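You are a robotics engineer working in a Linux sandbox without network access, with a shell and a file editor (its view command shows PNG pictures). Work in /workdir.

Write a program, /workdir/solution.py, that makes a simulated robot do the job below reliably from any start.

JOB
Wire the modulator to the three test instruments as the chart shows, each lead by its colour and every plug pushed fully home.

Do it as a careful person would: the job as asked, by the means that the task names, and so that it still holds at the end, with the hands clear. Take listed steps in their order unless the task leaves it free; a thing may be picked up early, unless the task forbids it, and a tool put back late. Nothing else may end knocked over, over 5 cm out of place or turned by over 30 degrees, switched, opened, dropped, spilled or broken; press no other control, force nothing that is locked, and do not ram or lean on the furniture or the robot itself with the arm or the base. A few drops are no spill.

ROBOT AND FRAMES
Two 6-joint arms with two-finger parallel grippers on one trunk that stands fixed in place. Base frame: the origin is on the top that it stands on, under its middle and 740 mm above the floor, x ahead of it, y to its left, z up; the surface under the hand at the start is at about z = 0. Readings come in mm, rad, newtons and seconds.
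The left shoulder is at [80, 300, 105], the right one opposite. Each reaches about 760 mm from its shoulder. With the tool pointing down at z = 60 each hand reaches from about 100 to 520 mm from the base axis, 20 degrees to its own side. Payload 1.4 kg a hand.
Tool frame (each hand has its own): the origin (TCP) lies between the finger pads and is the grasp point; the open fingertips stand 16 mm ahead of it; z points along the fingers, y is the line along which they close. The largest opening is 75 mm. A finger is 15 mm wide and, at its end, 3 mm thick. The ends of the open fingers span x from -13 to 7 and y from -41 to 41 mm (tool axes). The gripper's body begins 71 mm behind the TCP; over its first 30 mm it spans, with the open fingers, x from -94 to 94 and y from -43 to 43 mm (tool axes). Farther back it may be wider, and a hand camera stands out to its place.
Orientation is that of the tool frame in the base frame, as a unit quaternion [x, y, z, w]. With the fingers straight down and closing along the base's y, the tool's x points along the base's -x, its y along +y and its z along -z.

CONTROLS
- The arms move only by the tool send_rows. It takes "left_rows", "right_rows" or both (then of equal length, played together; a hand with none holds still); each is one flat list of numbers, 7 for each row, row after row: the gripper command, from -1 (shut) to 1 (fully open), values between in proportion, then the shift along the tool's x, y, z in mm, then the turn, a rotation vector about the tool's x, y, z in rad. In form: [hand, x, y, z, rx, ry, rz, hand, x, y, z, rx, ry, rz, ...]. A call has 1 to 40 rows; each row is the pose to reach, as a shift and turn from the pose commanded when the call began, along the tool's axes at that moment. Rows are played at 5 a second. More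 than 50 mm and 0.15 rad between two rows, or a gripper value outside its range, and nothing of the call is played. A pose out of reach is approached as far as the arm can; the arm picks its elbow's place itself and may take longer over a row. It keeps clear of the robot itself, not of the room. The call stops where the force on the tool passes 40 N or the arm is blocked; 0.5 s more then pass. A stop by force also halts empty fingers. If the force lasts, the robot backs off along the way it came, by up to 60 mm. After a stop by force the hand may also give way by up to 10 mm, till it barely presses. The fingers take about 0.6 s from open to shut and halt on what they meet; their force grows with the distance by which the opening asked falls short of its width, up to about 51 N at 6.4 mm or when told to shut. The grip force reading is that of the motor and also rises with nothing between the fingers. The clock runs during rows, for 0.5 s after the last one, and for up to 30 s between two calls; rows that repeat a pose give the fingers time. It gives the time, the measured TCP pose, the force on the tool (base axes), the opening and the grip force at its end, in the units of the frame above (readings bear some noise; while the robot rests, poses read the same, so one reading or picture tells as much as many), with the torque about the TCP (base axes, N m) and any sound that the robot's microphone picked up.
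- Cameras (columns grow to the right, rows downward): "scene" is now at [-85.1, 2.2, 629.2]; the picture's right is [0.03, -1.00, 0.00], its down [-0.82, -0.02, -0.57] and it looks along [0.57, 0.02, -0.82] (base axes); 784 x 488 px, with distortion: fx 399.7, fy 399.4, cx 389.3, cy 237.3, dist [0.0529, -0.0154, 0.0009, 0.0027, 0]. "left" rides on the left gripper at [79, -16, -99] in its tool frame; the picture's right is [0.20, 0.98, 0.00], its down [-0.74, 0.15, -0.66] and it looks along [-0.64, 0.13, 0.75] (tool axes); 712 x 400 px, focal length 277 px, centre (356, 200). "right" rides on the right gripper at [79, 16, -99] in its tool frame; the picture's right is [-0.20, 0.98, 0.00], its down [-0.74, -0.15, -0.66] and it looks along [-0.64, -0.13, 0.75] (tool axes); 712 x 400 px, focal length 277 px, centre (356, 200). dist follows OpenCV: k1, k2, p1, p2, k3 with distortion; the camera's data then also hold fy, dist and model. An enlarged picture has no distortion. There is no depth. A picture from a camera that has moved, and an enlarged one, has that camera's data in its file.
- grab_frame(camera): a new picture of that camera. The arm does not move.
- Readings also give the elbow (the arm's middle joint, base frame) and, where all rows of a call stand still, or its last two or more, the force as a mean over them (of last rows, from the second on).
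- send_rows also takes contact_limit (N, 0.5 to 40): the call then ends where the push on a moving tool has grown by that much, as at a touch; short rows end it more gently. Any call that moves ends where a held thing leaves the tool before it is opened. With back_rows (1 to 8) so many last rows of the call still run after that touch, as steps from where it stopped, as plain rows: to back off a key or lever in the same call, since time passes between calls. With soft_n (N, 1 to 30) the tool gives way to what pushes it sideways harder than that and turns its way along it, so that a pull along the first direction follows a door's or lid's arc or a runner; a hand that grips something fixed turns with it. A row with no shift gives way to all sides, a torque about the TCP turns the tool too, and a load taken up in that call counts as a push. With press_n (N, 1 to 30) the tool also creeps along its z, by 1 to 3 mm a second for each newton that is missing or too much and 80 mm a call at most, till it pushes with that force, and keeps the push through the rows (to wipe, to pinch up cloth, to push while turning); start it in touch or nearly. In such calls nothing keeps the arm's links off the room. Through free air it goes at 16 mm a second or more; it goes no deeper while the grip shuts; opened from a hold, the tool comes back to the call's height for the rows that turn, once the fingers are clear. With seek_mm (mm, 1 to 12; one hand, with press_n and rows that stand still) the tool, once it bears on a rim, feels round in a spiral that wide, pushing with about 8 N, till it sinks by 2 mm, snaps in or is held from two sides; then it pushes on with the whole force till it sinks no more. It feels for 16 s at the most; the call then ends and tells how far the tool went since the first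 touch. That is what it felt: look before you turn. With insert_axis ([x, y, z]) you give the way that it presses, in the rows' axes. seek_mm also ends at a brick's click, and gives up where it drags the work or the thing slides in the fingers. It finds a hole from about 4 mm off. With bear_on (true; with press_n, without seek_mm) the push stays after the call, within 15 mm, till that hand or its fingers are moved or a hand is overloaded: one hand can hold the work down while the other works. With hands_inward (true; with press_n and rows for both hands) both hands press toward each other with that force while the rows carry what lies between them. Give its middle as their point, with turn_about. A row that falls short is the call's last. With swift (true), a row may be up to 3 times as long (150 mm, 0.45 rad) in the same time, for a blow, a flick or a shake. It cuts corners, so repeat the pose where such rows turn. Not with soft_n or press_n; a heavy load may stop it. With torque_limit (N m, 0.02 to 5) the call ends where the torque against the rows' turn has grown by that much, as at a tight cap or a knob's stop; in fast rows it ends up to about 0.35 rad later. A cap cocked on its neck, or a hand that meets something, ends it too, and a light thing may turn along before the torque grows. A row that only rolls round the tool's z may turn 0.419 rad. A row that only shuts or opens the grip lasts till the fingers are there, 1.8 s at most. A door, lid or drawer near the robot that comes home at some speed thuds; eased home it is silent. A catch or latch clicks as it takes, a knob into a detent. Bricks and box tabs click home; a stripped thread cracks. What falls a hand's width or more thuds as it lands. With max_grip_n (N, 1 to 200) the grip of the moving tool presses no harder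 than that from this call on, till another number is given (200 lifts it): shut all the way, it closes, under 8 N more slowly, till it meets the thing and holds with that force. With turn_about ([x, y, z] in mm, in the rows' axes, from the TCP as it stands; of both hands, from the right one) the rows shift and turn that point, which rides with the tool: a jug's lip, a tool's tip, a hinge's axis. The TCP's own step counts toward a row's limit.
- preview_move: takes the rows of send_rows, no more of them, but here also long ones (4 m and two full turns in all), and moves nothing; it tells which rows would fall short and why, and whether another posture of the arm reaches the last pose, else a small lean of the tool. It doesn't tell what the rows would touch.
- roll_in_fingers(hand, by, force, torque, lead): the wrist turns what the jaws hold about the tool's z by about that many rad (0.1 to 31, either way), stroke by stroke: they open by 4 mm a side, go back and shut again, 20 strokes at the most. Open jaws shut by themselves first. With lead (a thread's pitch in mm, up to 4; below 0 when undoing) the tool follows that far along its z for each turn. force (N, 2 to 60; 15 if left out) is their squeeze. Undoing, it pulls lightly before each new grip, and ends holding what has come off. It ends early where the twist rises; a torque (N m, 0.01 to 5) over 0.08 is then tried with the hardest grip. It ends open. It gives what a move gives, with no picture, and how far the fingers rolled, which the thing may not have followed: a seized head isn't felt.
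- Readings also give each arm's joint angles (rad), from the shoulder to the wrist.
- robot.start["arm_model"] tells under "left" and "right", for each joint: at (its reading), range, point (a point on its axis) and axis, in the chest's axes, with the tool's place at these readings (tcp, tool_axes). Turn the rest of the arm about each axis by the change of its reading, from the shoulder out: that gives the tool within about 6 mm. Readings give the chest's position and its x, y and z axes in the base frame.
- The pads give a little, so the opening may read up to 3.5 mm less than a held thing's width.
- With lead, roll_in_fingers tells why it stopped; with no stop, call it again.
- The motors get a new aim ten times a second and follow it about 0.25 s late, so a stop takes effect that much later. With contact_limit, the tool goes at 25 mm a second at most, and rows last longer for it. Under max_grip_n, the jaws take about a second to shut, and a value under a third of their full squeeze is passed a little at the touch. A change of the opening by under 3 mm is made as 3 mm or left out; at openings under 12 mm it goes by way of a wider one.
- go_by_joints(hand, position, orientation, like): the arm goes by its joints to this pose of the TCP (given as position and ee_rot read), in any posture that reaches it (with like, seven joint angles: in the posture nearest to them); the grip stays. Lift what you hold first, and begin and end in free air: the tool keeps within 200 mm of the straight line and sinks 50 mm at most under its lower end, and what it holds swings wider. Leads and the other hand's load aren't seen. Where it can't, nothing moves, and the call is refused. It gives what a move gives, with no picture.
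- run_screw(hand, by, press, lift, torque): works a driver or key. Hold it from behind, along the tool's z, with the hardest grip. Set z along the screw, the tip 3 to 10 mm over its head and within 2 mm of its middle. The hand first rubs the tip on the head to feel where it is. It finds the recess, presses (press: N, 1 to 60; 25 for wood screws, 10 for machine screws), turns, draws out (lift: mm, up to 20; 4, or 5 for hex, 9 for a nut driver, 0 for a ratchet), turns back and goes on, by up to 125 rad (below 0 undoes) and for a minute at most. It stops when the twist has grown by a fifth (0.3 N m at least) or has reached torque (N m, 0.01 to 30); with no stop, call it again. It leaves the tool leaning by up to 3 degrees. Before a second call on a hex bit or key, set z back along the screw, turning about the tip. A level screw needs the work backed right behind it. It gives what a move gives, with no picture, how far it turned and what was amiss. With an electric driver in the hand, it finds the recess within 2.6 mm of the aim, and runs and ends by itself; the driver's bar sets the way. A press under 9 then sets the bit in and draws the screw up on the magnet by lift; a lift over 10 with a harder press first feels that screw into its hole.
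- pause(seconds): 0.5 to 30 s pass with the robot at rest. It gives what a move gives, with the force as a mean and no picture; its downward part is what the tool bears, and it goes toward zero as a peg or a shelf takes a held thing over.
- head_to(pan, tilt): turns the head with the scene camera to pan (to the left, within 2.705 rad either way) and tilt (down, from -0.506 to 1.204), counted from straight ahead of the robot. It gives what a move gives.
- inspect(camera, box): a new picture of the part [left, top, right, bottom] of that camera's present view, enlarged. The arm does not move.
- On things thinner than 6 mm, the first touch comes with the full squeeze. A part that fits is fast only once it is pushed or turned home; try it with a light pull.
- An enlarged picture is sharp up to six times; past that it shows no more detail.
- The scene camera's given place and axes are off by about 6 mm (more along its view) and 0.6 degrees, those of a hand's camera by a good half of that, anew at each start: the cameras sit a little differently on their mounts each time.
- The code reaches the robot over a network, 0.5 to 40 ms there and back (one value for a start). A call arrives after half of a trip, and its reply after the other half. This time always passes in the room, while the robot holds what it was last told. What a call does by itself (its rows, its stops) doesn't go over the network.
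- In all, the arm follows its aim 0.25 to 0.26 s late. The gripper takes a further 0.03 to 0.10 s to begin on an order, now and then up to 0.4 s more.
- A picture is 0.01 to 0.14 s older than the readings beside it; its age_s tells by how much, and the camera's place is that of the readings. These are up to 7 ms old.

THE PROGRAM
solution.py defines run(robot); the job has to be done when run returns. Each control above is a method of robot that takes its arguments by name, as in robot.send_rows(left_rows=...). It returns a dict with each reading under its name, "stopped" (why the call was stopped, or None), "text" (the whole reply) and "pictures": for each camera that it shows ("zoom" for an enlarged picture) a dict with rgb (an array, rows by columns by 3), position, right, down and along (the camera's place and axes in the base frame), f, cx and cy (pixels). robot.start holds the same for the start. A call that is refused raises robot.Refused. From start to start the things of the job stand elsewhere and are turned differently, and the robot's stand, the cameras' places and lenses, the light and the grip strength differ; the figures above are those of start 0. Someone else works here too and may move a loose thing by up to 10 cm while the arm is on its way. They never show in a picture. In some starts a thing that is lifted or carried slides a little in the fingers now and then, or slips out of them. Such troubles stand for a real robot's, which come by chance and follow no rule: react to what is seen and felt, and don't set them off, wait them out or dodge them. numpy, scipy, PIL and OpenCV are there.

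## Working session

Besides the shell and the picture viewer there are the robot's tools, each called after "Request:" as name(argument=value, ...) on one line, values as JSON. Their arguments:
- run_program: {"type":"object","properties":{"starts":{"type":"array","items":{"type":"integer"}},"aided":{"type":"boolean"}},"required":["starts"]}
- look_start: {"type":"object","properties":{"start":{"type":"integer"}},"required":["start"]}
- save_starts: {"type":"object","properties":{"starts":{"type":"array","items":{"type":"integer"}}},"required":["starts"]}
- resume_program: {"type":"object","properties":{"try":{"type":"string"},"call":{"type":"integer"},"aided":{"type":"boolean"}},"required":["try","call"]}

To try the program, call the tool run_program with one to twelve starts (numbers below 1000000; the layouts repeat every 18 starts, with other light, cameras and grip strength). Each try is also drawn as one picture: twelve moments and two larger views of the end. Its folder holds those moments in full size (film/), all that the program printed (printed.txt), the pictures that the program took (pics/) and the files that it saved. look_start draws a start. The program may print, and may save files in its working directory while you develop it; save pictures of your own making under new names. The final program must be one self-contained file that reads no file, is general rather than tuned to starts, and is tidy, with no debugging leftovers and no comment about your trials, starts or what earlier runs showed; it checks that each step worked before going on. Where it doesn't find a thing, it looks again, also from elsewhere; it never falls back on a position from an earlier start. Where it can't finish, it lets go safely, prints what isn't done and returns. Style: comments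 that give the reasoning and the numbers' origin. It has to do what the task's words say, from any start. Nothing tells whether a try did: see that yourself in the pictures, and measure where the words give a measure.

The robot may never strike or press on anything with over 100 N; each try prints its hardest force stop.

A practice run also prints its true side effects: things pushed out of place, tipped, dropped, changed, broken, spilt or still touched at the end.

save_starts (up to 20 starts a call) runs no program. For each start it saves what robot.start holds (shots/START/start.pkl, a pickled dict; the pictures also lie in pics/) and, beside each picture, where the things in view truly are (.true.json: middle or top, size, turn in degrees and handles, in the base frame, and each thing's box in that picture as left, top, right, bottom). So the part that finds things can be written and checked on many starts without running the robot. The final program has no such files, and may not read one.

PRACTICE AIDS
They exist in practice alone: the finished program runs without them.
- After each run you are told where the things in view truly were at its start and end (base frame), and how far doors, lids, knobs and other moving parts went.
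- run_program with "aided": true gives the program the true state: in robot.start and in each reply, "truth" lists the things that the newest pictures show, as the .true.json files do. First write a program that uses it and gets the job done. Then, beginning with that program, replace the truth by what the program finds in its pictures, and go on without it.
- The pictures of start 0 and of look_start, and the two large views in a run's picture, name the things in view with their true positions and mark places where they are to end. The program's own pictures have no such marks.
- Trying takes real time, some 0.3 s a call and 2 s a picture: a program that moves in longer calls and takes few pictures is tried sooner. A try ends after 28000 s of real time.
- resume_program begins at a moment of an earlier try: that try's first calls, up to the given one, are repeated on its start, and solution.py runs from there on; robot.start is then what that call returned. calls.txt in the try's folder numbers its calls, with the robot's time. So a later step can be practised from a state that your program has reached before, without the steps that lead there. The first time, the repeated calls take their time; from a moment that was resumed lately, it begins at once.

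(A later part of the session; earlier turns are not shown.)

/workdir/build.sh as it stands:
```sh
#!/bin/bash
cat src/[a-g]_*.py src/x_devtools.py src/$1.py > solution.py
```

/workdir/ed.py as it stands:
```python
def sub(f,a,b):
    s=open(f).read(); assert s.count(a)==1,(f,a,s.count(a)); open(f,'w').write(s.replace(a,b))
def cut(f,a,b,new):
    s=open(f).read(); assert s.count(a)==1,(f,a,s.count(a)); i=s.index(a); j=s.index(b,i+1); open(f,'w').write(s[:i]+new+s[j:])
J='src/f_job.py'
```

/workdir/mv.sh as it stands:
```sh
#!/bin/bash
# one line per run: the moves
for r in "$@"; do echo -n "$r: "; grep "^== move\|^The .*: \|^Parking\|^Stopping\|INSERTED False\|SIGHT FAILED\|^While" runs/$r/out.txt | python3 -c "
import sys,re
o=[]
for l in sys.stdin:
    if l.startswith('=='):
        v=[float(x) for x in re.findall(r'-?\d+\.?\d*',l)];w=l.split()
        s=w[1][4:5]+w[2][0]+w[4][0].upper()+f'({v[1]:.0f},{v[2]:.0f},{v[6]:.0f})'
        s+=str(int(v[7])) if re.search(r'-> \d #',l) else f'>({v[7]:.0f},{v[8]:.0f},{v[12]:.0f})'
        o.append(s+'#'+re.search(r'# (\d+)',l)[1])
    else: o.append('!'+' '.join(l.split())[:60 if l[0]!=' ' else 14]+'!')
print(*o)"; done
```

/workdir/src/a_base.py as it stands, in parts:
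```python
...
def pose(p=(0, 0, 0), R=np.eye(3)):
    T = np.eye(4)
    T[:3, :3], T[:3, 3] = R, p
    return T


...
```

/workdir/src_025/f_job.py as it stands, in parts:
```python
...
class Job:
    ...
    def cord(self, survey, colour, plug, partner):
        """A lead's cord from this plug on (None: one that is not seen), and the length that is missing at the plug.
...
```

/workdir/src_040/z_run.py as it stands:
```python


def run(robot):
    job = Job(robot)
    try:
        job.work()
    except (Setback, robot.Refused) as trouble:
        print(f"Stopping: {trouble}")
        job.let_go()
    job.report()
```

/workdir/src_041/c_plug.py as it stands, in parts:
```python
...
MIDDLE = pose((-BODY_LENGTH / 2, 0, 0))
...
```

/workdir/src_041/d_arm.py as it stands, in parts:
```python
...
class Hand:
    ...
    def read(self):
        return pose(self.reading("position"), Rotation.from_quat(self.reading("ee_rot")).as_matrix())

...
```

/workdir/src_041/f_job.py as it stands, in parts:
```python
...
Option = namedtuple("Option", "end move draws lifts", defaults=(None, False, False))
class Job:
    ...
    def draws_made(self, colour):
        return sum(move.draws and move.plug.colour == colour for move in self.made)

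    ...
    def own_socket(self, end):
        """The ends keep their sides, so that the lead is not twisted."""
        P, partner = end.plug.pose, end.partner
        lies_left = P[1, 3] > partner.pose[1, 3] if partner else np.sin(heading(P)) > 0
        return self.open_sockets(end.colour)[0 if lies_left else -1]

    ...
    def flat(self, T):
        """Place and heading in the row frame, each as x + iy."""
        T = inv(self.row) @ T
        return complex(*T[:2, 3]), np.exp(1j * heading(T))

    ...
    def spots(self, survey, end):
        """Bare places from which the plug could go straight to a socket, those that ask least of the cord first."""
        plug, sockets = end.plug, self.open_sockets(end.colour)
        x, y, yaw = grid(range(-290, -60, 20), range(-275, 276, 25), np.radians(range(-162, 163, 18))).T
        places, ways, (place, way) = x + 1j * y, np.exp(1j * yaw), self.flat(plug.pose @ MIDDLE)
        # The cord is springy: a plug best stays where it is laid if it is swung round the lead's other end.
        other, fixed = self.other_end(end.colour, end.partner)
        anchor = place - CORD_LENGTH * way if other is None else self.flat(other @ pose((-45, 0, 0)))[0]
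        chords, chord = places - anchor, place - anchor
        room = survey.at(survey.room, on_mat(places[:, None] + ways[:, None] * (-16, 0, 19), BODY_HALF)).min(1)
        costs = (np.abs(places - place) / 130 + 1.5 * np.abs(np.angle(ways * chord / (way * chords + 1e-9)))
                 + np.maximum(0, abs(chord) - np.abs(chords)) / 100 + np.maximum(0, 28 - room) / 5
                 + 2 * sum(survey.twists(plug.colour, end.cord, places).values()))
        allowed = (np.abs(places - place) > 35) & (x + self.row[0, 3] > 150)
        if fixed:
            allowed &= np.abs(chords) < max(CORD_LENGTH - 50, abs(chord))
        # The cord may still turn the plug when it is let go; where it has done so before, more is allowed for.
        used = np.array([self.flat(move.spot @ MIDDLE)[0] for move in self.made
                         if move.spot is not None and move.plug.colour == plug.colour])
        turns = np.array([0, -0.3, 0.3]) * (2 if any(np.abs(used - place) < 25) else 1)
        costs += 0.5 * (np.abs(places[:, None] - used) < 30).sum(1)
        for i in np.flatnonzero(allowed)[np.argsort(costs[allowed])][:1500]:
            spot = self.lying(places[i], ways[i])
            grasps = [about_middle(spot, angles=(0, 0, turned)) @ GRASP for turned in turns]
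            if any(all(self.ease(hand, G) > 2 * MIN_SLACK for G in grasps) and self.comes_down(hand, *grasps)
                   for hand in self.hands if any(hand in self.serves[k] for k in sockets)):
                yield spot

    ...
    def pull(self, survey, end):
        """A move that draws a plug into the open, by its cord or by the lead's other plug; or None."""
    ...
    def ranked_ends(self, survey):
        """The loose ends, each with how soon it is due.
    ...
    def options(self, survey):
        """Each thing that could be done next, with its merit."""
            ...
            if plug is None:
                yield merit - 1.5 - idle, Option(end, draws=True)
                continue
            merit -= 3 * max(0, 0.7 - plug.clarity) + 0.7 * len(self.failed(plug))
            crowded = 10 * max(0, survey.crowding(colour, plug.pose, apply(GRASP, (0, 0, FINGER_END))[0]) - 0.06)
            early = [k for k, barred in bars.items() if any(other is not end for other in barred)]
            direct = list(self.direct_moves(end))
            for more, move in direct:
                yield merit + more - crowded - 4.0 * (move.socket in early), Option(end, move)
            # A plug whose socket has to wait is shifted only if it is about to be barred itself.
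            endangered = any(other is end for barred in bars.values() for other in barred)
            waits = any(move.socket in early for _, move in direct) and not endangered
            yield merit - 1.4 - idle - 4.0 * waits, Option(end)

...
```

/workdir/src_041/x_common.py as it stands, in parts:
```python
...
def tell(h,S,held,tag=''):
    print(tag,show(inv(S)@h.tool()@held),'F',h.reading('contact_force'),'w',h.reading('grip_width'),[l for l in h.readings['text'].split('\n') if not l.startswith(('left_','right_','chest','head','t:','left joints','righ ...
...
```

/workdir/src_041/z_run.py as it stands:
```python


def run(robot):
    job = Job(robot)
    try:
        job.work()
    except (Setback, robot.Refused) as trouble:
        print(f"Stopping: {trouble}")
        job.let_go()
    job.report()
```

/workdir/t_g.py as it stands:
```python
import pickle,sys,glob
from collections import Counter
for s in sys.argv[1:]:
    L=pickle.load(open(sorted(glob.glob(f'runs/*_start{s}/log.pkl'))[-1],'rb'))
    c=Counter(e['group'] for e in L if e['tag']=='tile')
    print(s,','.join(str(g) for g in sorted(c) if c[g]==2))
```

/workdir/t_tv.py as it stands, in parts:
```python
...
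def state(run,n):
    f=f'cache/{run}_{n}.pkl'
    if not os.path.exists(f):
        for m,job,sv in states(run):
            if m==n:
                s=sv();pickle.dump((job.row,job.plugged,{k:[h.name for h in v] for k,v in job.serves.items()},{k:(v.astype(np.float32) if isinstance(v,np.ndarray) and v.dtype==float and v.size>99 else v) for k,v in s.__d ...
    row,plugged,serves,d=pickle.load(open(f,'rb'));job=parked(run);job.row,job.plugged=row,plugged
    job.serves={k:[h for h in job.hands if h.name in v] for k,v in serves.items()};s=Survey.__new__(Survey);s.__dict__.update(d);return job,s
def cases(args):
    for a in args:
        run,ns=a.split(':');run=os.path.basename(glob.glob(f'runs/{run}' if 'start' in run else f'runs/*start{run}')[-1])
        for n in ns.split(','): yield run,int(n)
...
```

View /workdir/runs/041_start317/film.png

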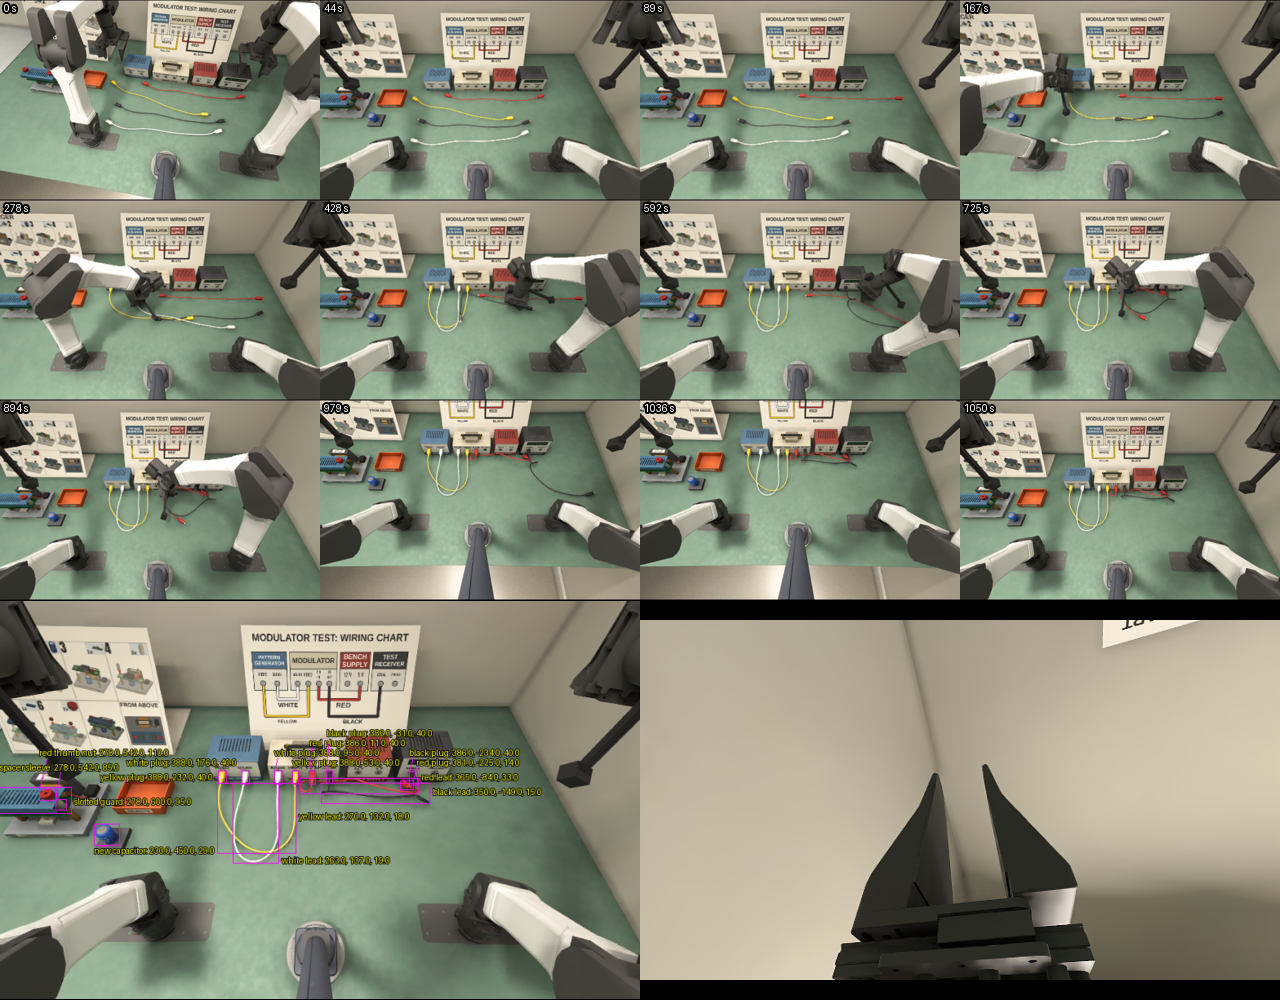

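```bash
cd /workdir && python3 t_tv.py 317:49,71,361,407,431,479,503,528,551,577,606,810 281:$(python3 t_g.py 281 | cut -d' ' -f2 | cut -d, -f10,11,12)
```

```text
(no output)
```

View /workdir/pics/m.png

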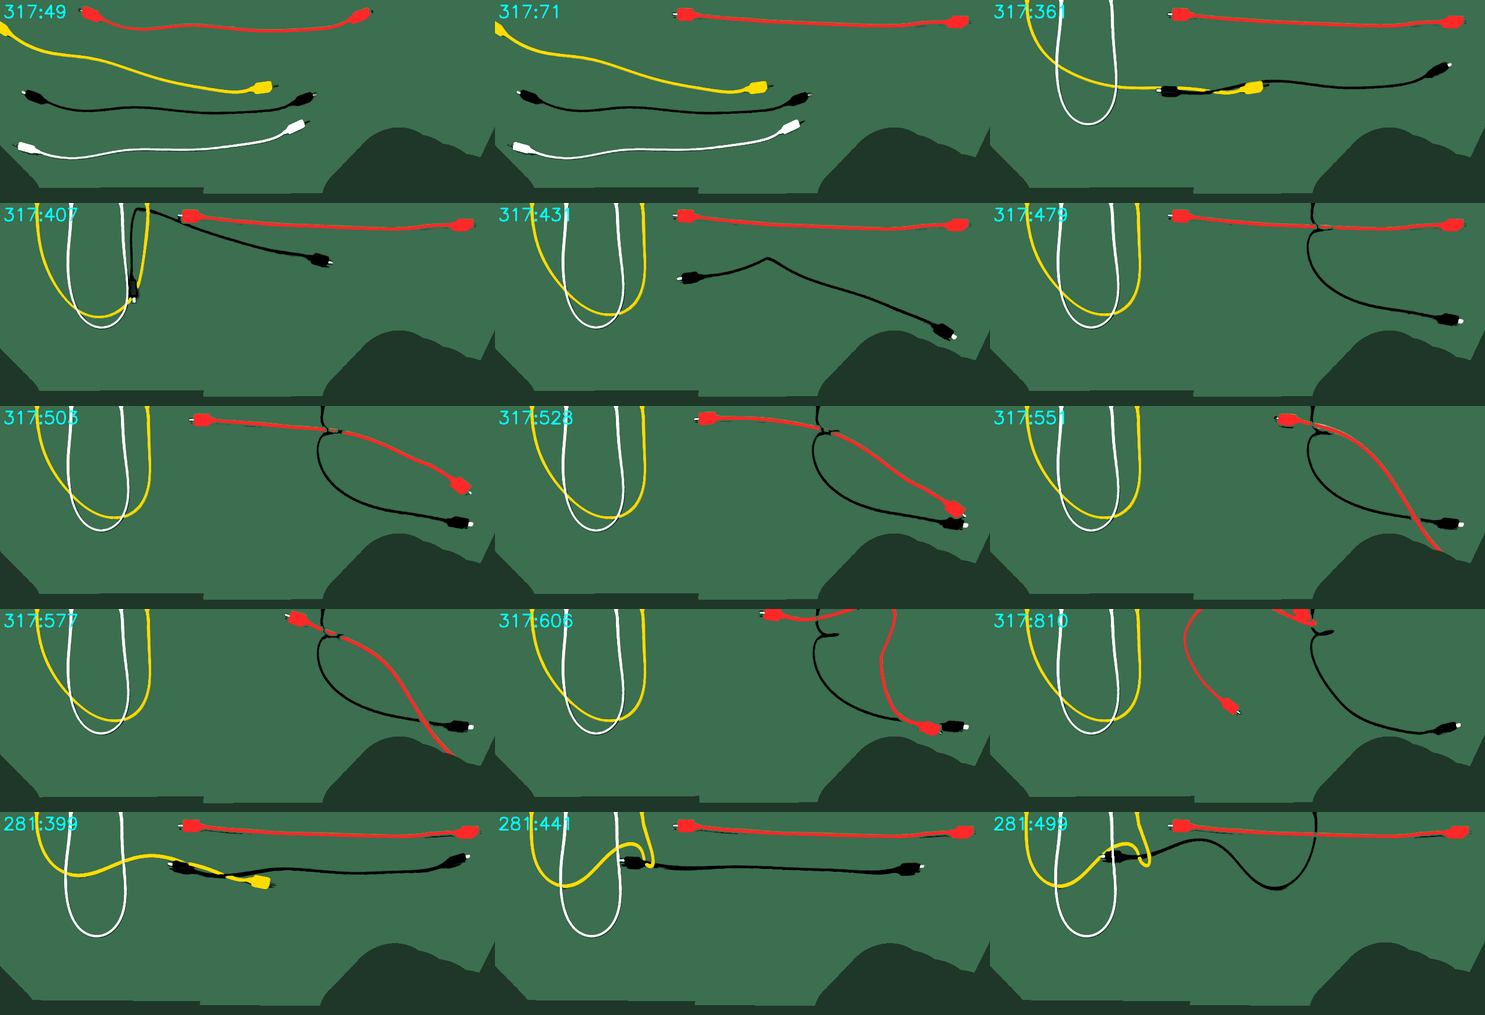

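```bash
cd /workdir && cat > /tmp/t3.py <<'E'
exec(open('t_tv.py').read().split("if __name__=='__main__':\n    ims")[0])
for run,n in cases(sys.argv[2:]):
    job,sv=state(run,n);print(run,n)
    for m,o in sorted(job.options(sv),key=lambda o:-o[0])[:6]: print('  ',round(m,2),o.end.colour,o.end.plug and np.round(job.flat(o.end.plug.pose@MIDDLE)[0]),o.move and o.move.socket,o.draws,o.lifts)
    t0=job.transfer;cnt=[0]
    def tr(s,piece,spots,by_cord=False):
        cnt[0]+=1
        if cnt[0]>12: return None
        spots=list(spots);m=t0(s,piece,spots,by_cord);print('     ',round(sys._getframe(1).f_locals['_']),by_cord,np.round(job.flat(piece.pose@MIDDLE)[0]),'->',np.round(job.flat(spots[0]@MIDDLE)[0]) if spots else None,tell(m,job));return None
    job.transfer=tr
    for r,e in job.ranked_ends(sv):
        if e.colour==sys.argv[1] and e.cord[0].imag>e.cord[-1].imag: job.pull(sv,e)
E
python3 /tmp/t3.py red 317:49,431
```

```text
041_start317 49
   4.96 red (-34+183j) None True False
   3.62 black (-176+280j) None True False
   0.34 yellow (-54+342j) 0 False False
   -2.22 yellow (-160-115j) 0 False False
   -2.32 white (-264+293j) None False False
   -4.56 yellow (-54+342j) 3 False False
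      64 False (-35-284j) -> (-50-460j) None
      97 True (-57-223j) -> (-50-400j) CORD red r (-57,-223)->(-50,-400)
      100 True (-58-208j) -> (-50-380j) CORD red r (-58,-208)->(-50,-380)
      103 True (-60-193j) -> (-50-360j) CORD red r (-60,-193)->(-50,-360)
      104 True (-56+121j) -> (-110-40j) CORD red r (-56,121)->(-110,-40)
      106 True (-58+106j) -> (-110-60j) CORD red r (-58,106)->(-110,-60)
      107 True (-53+135j) -> (-110-40j) CORD red r (-53,135)->(-110,-40)
      110 True (-61-178j) -> (-70-360j) CORD red r (-61,-178)->(-70,-360)
      110 True (-48+149j) -> (-90-20j) CORD red r (-48,149)->(-90,-20)
      111 True (-59+91j) -> (-110-80j) CORD red l (-59,91)->(-110,-80)
      113 True (-61-163j) -> (-70-340j) CORD red r (-61,-163)->(-70,-340)
      117 True (-62-148j) -> (-70-320j) CORD red r (-62,-148)->(-70,-320)
041_start317 431
   -1.42 red (-32+10j) None False False
   -1.44 black (-137+2j) 8 False False
   -2.37 black (-230-436j) 8 False False
   -3.16 red (-46-461j) 4 False False
   -4.54 black (-137+2j) 5 False False
   -6.1 black (-137+2j) None False False
      81 False (-46-461j) -> (-150-460j) red r (-46,-461)->(-150,-460)
      93 True (-53-310j) -> (-50-340j) CORD red r (-53,-310)->(-50,-340)
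      94 True (-52-370j) -> (-50-400j) CORD red r (-52,-370)->(-50,-400)
      95 True (-53-325j) -> (-50-360j) CORD red r (-53,-325)->(-50,-360)
      95 True (-50-385j) -> (-50-420j) CORD red r (-50,-385)->(-50,-420)
      95 True (-37-41j) -> (-70-100j) None
      96 True (-35-26j) -> (-70-100j) CORD red l (-35,-26)->(-130,-40)
      96 True (-53-340j) -> (-50-380j) CORD red r (-53,-340)->(-50,-380)
      97 True (-48-400j) -> (-50-440j) CORD red r (-48,-400)->(-50,-440)
      98 True (-53-355j) -> (-50-400j) CORD red r (-53,-355)->(-50,-400)
      98 True (-48-190j) -> (-70-220j) CORD red r (-48,-190)->(-70,-220)
      98 True (-45-131j) -> (-70-160j) CORD red r (-45,-131)->(-70,-160)
```

```bash
cd /workdir && for d in runs/0[23]*_start* runs/04*_start*; do s=${d##*start}; if [ $((s%18)) = 11 ] && [ -f $d/out.txt ]; then ./mv.sh $(basename $d) | tr ' ' '\n' | grep "^[0-9]\|^[CT]\?[rb][LR]" | tr '\n' ' '; echo; fi; done | cut -c1-600 | tail -6
```

```text
032_start29: CrR(348,-245,100)>(333,-420,85)#45 TbR(226,-202,-67)>(253,-460,-67)#79 rR(357,-9,77)4#339 bR(230,14,76)5#397 bR(252,-412,-73)8#439 rR(325,-377,-65)7#481 
033_start137: TrR(372,-330,-70)>(340,-501,-78)#45 TbR(226,-227,-67)>(240,-501,-70)#79 rR(368,-32,68)4#342 bL(240,-217,-82)5#383 rR(328,-410,-66)7#431 CbR(295,27,30)>(317,-181,91)#480 bR(265,-8,106)5#520 bR(318,-101,74)8#564 
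034_start101: CrR(340,-242,100)>(327,-416,86)#44 TbR(219,-200,-67)>(267,-456,-64)#78 rR(349,-6,78)4#388 bR(234,15,78)5#437 rR(316,-374,-66)7#484 bR(254,-375,-60)8#528 
034_start119: CrR(349,-259,99)>(336,-435,86)#45 TbR(226,-221,-68)>(317,-475,-56)#79 rR(360,-25,77)4#337 bR(247,-3,78)5#401 bR(305,-437,-66)8#444 rR(327,-396,-64)7#486 
038_start263: CrR(344,-258,99)>(349,-433,92)#44 TbR(222,-218,-67)>(229,-472,-71)#78 bR(231,10,71)8#374 TrR(349,-490,-96)>(269,-492,-116)#424 TrR(271,-488,-118)>(209,-492,-125)#446 rR(366,-50,79)4#467 bR(236,-519,-38)5#509 rR(230,-377,-90)7#552 
040_start281: CrR(351,-258,98)>(360,-436,93)#47 TbR(228,-223,-68)>(320,-476,-56)#81 bR(246,-14,85)>(278,-10,81)#179 bR(274,-10,79)>(308,-8,75)#214 bR(303,-412,-82)8#457 TrR(367,-506,-91)>(260,-496,-125)#503 TrR(261,-500,-125)>(200,-496,-131)#525 CrR(365,-97,73)>(278,-96,8)#547 rR(317,-57,41)7#567 CbL(337,-5,110)>(298,-116,78)#611 rR(183,-518,-108)4#633 bR(322,-3,8)5#676 
```

```bash
cd /workdir && cat > /tmp/e6.py <<'E'
from ed import *
sub(J,'''            if fixed:
                costs[np.abs(goals''','''            # Within 60 mm of the fronts a plug is hard to take, so a second draw should not leave it there.
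            costs += 1.2 * np.maximum(0, goals.real + 70) + 60 * (ends.real > -60) * (self.draws_made(colour) > 0)
            if fixed:
                costs[np.abs(goals''')
sub(J,'''                yield merit + more - crowded - 4.0 * (move.socket in early), Option(end, move)''',
'''                yield merit + more - crowded - 2.0 * (move.socket in early) - 2.0 * (self.own_socket(end) in early), Option(end, move)''')
E
PYTHONPATH=. python3 /tmp/e6.py; ./build.sh x_dev; sed -i 's/cnt\[0\]>12/cnt[0]>4/; s/^    job,sv=state(run,n);print/    job,sv=state(run,n);job.made=[Move(Plug("red",np.eye(4),1),None,None,draws=True)]*(n>100);print/' /tmp/t3.py; python3 /tmp/t3.py red 317:49,431; python3 t_g.py 270 271 272 274 265 284 286 273 | cut -c1-12
```

```text
041_start317 49
   4.96 red (-34+183j) None True False
   3.62 black (-176+280j) None True False
   0.34 yellow (-54+342j) 0 False False
   -2.32 white (-264+293j) None False False
   -2.56 yellow (-54+342j) 3 False False
   -4.22 yellow (-160-115j) 0 False False
      65 False (-35-284j) -> (-70-460j) None
      97 True (-57-223j) -> (-70-400j) CORD red r (-57,-223)->(-70,-400)
      100 True (-58-208j) -> (-70-380j) CORD red r (-58,-208)->(-70,-380)
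      104 True (-60-193j) -> (-70-360j) CORD red r (-60,-193)->(-70,-360)
041_start317 431
   -1.82 red (-32+10j) None False False
   -2.37 black (-230-436j) 8 False False
   -3.44 black (-137+2j) 8 False False
   -4.54 black (-137+2j) 5 False False
   -5.16 red (-46-461j) 4 False False
   -5.27 black (-230-436j) 5 False False
      98 True (-35-26j) -> (-90-140j) CORD red l (-35,-26)->(-130,-40)
      99 True (-37-41j) -> (-90-140j) None
      104 True (-39-56j) -> (-90-160j) None
      108 True (-40-71j) -> (-90-180j) None
270 40,65,96
271 40,73,10
272 42,65,87
274 42,73,10
265 41,78,11
284 41,76,95
286 42,71,10
273 42,73,92
```

```bash
cd /workdir && ls && cat build.sh && diff -r src src_041; wc -l src/*.py
```

```text
ba.pkl
ba.py
ba2.py
brief.sh
build.sh
cache
cal.py
dev.py
ed.py
fing.py
kin.py
mont.py
mv.sh
pics
runs
seats.pkl
see.py
shots
sights.pkl
solution.py
solution_036.py
solution_041.py
src
src_024
src_025
src_029
src_033
src_036
src_039
src_040
src_041
start0
t_all.py
t_ap.py
t_br.py
t_c2.py
t_chk.py
t_cmp.py
t_col.py
t_e.py
t_end.py
t_ex.py
t_f.py
t_find.py
t_find2.py
t_g.py
t_h.py
t_held.py
t_ins.py
t_k.py
t_lib.py
t_mesh.py
t_o.py
t_over.py
t_p2.py
t_p3.py
t_p4.py
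t_p5.py
t_p6.py
t_p7.py
t_pl.py
t_plan.py
t_plug.py
t_pull.py
t_px.py
t_px2.py
t_q.py
t_r.py
t_r2.py
t_re.py
t_row.py
t_rows.py
t_s.py
t_s2.py
t_s3.py
t_s4.py
t_s5.py
t_sb.py
t_seat.py
t_seat0.py
t_seat2.py
t_seat3.py
t_seat4.py
t_seat5.py
t_seat6.py
t_seat7.py
t_seat8.py
t_sh.py
t_snap.py
t_sur.py
t_sur2.py
t_top.py
t_tops.py
t_tows.py
t_tows2.py
t_tows3.py
t_tv.py
t_v.py
t_y.py
tows.pkl
views.pkl
#!/bin/bash
cat src/[a-g]_*.py src/x_devtools.py src/$1.py > solution.py
diff -r src/f_job.py src_041/f_job.py
385,386d384
<             # Within 60 mm of the fronts a plug is hard to take, so a second draw should not leave it there.
<             costs += 1.2 * np.maximum(0, goals.real + 70) + 60 * (ends.real > -60) * (self.draws_made(colour) > 0)
485c483
<                 yield merit + more - crowded - 2.0 * (move.socket in early) - 2.0 * (self.own_socket(end) in early), Option(end, move)
---
>                 yield merit + more - crowded - 4.0 * (move.socket in early), Option(end, move)
   222 src/a_base.py
   114 src/b_row.py
    87 src/c_plug.py
   276 src/d_arm.py
    99 src/e_insert.py
   237 src/e_survey.py
   733 src/f_job.py
    37 src/x_common.py
    61 src/x_dev.py
    58 src/x_dev2.py
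    27 src/x_devtools.py
    52 src/x_exp1.py
    25 src/x_exp2.py
    13 src/x_exp3.py
    22 src/x_exp4.py
    57 src/x_exp5.py
    13 src/x_exp6.py
    40 src/x_exp7.py
    10 src/z_run.py
  2183 total
```

```bash
cd /workdir && cat src/[a-g]_*.py src/z_run.py > solution.py && cp solution.py solution_042.py && cp -r src src_042 && python -c "import ast;ast.parse(open('solution.py').read())" && wc solution.py && sed -n 355,500p src/f_job.py
```

```text
 1778 12885 96775 solution.py

    def pull(self, survey, end):
        """A move that draws a plug into the open, by its cord or by the lead's other plug; or None."""
        colour, _, partner, cord, unseen = end
        if len(cord) < 5 or self.draws_made(colour) >= 10:
            return None
        pinned, (other, fixed) = self.pinned(survey, end), self.other_end(colour, partner)
        start = cord[0] + (cord[0] - cord[2]) / (2 * STEP) * (unseen + 26)      # the plug's middle
        goals = grid(range(-290, -40, 20), range(-460, 361, 20)) @ (1, 1j)
        before_fronts = (goals.real > -60) & (goals.imag > CASES[-1][1] - 40)
        goals = goals[(goals.real + self.row[0, 3] > 180) & ~before_fronts & (survey.at(survey.open, on_mat(goals, BODY_HALF)) > 25)]
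        # Other leads' plugs stand out in this, and their cords count half.
        clutter, choices = blur(survey.others(colour), 7), []
        for i, piece, by_cord in self.handles(survey, end, pinned):
            place, way = self.flat(piece.pose @ MIDDLE)
            # Links of 50 mm stand for the cord's stiffness.
            chains = towed(np.r_[place, cord[:max(0, i - 5):10][::-1], start], goals)
            ends, links, travel = chains[:, -1], np.exp(1j * np.angle(chains[:, 1] - goals)), np.abs(goals - place)
            ways = links if by_cord else 0.3 - links      # a plug is turned a little towards the fronts
            shape = np.r_[np.linspace(place, cord[:i][-1], 5), cord[:i][::-1], np.linspace(cord[0], start, 5)]
            laid = relaid(shape, goals, ends)
            # Some 300 mm of cord is lifted and laid down again. What is behind the fingers is pushed ahead or folded up.
            behind = by_cord * (CORD_LENGTH - unseen - STEP * i + 26)
            lifted = np.r_[np.linspace(goals - links * min(behind, 100), goals, 20), laid[:60]]
            costs = (self.remoteness(colour, ends) + 1.5 * np.maximum(0, ends.imag - self.border(colour))
                     + np.maximum(0, (pinned + 70 if pinned else 30) - np.abs(ends - start))
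                     + 60 * survey.at(clutter, on_mat(ends, BODY_HALF)) + 80 * survey.at(clutter, on_mat(lifted, BODY_HALF)).max(0)
                     + 3 * np.maximum(0, 30 - survey.at(survey.open, on_mat(lifted[0], BODY_HALF)))
                     + 0.15 * travel + 15 * np.abs(np.angle(ways / way)) + 0.3 * np.minimum(travel, behind)
                     + 20 * by_cord + 40 * len(self.failed(piece, by_cord)))
            # Within 60 mm of the fronts a plug is hard to take, so a second draw should not leave it there.
            costs += 1.2 * np.maximum(0, goals.real + 70) + 60 * (ends.real > -60) * (self.draws_made(colour) > 0)
            if fixed:
                costs[np.abs(goals - self.flat(other @ pose((-45, 0, 0)))[0]) > CORD_LENGTH - unseen - STEP * i - 20] = np.inf
            twists = survey.twists(colour, shape, goals)
            harm = 70 * self.landing(survey, colour, laid) + 140 * sum(twists.values())
            order = [k for k in np.argsort(costs + harm)[:25] if costs[k] < np.inf and abs(ends[k] - start) > 25]
            if order:
                # A loose lead that would be twisted with this one is waited for, as it is taken up first anyway.
                waits = any(twist[order[0]] > 0.5 and self.precedes(other, colour) and len(self.open_sockets(other)) == 2
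                            for other, twist in twists.items())
                choices.append((costs[order].min(), waits, piece, [self.lying(goals[k], ways[k]) for k in order], by_cord))
        for _, waits, *choice in sorted(choices, key=lambda choice: choice[0]):
            move = self.transfer(survey, *choice)
            if move:
                return None if waits else move._replace(draws=True)
        return None

    def hooked(self, survey, end, ends):
        """The ends of later leads that this lead's last plug would hook on its way back, and how far each is from the crossing."""
        for other, along in survey.lying_over(end.colour, end.cord).items():
            if len(self.open_sockets(end.colour)) == 1 and self.precedes(end.colour, other) and self.idle_moves(other) < 3:
                crossing = end.cord[max(0, int(along[0] / STEP))]
                # A shadow can pass for black cord, so that lead has to be traced to there. One that is twisted in can't be lifted.
                yield from ((above, abs(above.cord[0] - crossing)) for above in ends if above.colour == other
                            and any(np.abs(above.cord - crossing) < 45) and end.colour not in survey.lying_over(other, above.cord))

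    def lift_off(self, survey, end):
        """A move that swings a loose lead by this plug, round its other one, off the leads that precede it; or None."""
        colour, plug, partner, cord, _ = end
        if not (plug and partner and len(cord) > 50):
            return None
        (place, way), pivot = self.flat(plug.pose @ MIDDLE), self.flat(partner.pose @ MIDDLE)[0]
        swings = np.exp(1j * np.radians(np.r_[-30:-3, 4:31]))
        goals = pivot + (place - pivot) * swings
        shape = np.r_[np.linspace(place, cord[0], 5), cord, np.linspace(cord[-1], pivot, 5)]
        harm = self.landing(survey, colour, relaid(shape, goals, pivot)) + 2 * sum(survey.twists(colour, shape, goals).values())
        body = on_mat(goals[:, None] + way * swings[:, None] * (-30, -15, 0, 19), BODY_HALF)
        crowding = survey.at(blur(survey.others(colour), 9), body).max(1)
        costs = 0.3 * np.abs(goals - place) + self.remoteness(colour, goals) + 200 * harm + 150 * crowding
        free = (harm < 0.3) & (goals.real < -45) & (goals.real + self.row[0, 3] > 160) & (survey.at(survey.open, body).min(1) > 20)
        return self.transfer(survey, plug, (self.lying(goals[k], way * swings[k]) for k in np.argsort(costs) if free[k]))

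    def ranked_ends(self, survey):
        """The loose ends, each with how soon it is due.

        The leads lie side by side across the mat, and a finished one hangs over them in a loop that reaches 215 mm
        from the fronts. So those for the right are first towed out of the way, and the sockets are then filled from
        left to right: no plug has to be fetched from under a loop, or carried back over one.
        """
        plugs, ends, ranks = self.loose_plugs(survey), [], []
        for colour in COLOURS:
            sockets = self.open_sockets(colour)
            pair = ([plug for plug in plugs if plug.colour == colour] + [None, None])[:2]
            for plug, partner in (pair, pair[::-1])[:len(sockets)]:
                ends.append(self.loose_end(survey, colour, plug, partner))
                ranks.append(-6.0 * (self.border(colour) < np.inf) - 3.0 * (len(sockets) == 1) + SOCKET_Y[sockets[0]] / 300)
                if plug and len(sockets) == 2:
                    # Plugs near the fronts go first, before a cord from a socket comes to lie on them,
                    # and so does the end that leaves less slack, which would bulge out over other leads.
                    ranks[-1] += self.flat(plug.pose)[0].real / 200 - max(0, self.slack(ends[-1])) / 150
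        for i, (end, rank) in enumerate(zip(ends, list(ranks))):
            for other, along in survey.lying_over(end.colour, end.cord).items():
                if self.precedes(end.colour, other):
                    continue        # hooked while it is still loose, a later lead can be drawn out again
                # A loose lead on this one would be hooked, so it goes first; close to the plug, it takes this one's turn.
                upper = [(abs(self.flat(above.plug.pose)[0] - end.cord[0]), k) for k, above in enumerate(ends)
                         if above.colour == other and above.plug and any(np.abs(above.cord - end.cord[0]) < 60)]
                close = bool(upper) and len(self.open_sockets(other)) == 2 and end.unseen + along[0] < 50
                ranks[i] -= 0.8 * bool(self.open_sockets(other)) + close
                if close:
                    ranks[min(upper)[1]] = max(ranks[min(upper)[1]], rank)
        return list(zip(ranks, ends))

    def options(self, survey):
        """Each thing that could be done next, with its merit."""
        ranked = self.ranked_ends(survey)
        # The loose plugs to which a plug in each open socket would bar the way.
        bars = {k: [end for _, end in ranked if end.plug and self.clearance(end.plug.pose @ GRASP, boxes=[plug_box(k)]) < 10]
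                for k in self.serves if k not in self.plugged}
        for merit, end in ranked:
            colour, plug, _, cord, _ = end
            idle = 0.4 * self.idle_moves(colour)
            if len(cord) > 4:
                in_the_way = cord[0].imag > cord[-1].imag and any((cord.imag > self.border(colour) + 15) & (cord.real > -235))
                if in_the_way and self.draws_made(colour) < 2:
                    yield 12 + merit, Option(end, draws=True)
                elif self.pinned(survey, end):
                    yield merit - idle, Option(end, draws=True)
                    merit -= 1.0
            for above, distance in self.hooked(survey, end, [other for _, other in ranked]):
                yield 4 - distance / 1000, Option(above, lifts=True)
            if plug is None:
                yield merit - 1.5 - idle, Option(end, draws=True)
                continue
            merit -= 3 * max(0, 0.7 - plug.clarity) + 0.7 * len(self.failed(plug))
            crowded = 10 * max(0, survey.crowding(colour, plug.pose, apply(GRASP, (0, 0, FINGER_END))[0]) - 0.06)
            early = [k for k, barred in bars.items() if any(other is not end for other in barred)]
            direct = list(self.direct_moves(end))
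            for more, move in direct:
                yield merit + more - crowded - 2.0 * (move.socket in early) - 2.0 * (self.own_socket(end) in early), Option(end, move)
            # A plug whose socket has to wait is shifted only if it is about to be barred itself.
            endangered = any(other is end for barred in bars.values() for other in barred)
            waits = any(move.socket in early for _, move in direct) and not endangered
            yield merit - 1.4 - idle - 4.0 * waits, Option(end)

    def best_move(self, survey):
        for _, (end, move, draws, lifts) in sorted(self.options(survey), key=lambda option: -option[0]):
            if lifts:
                move = self.lift_off(survey, end)
            elif move is None:
                move = not draws and self.transfer(survey, end.plug, self.spots(survey, end)) or self.pull(survey, end)
            elif not self.comes_down(move.hand, end.plug.pose @ GRASP):
                continue
            elif self.slack(end) > 0 and not (end.partner and self.holds(survey, end.partner)):
                # The other end would stay out of reach, and is more easily drawn out while this one is still loose.
```

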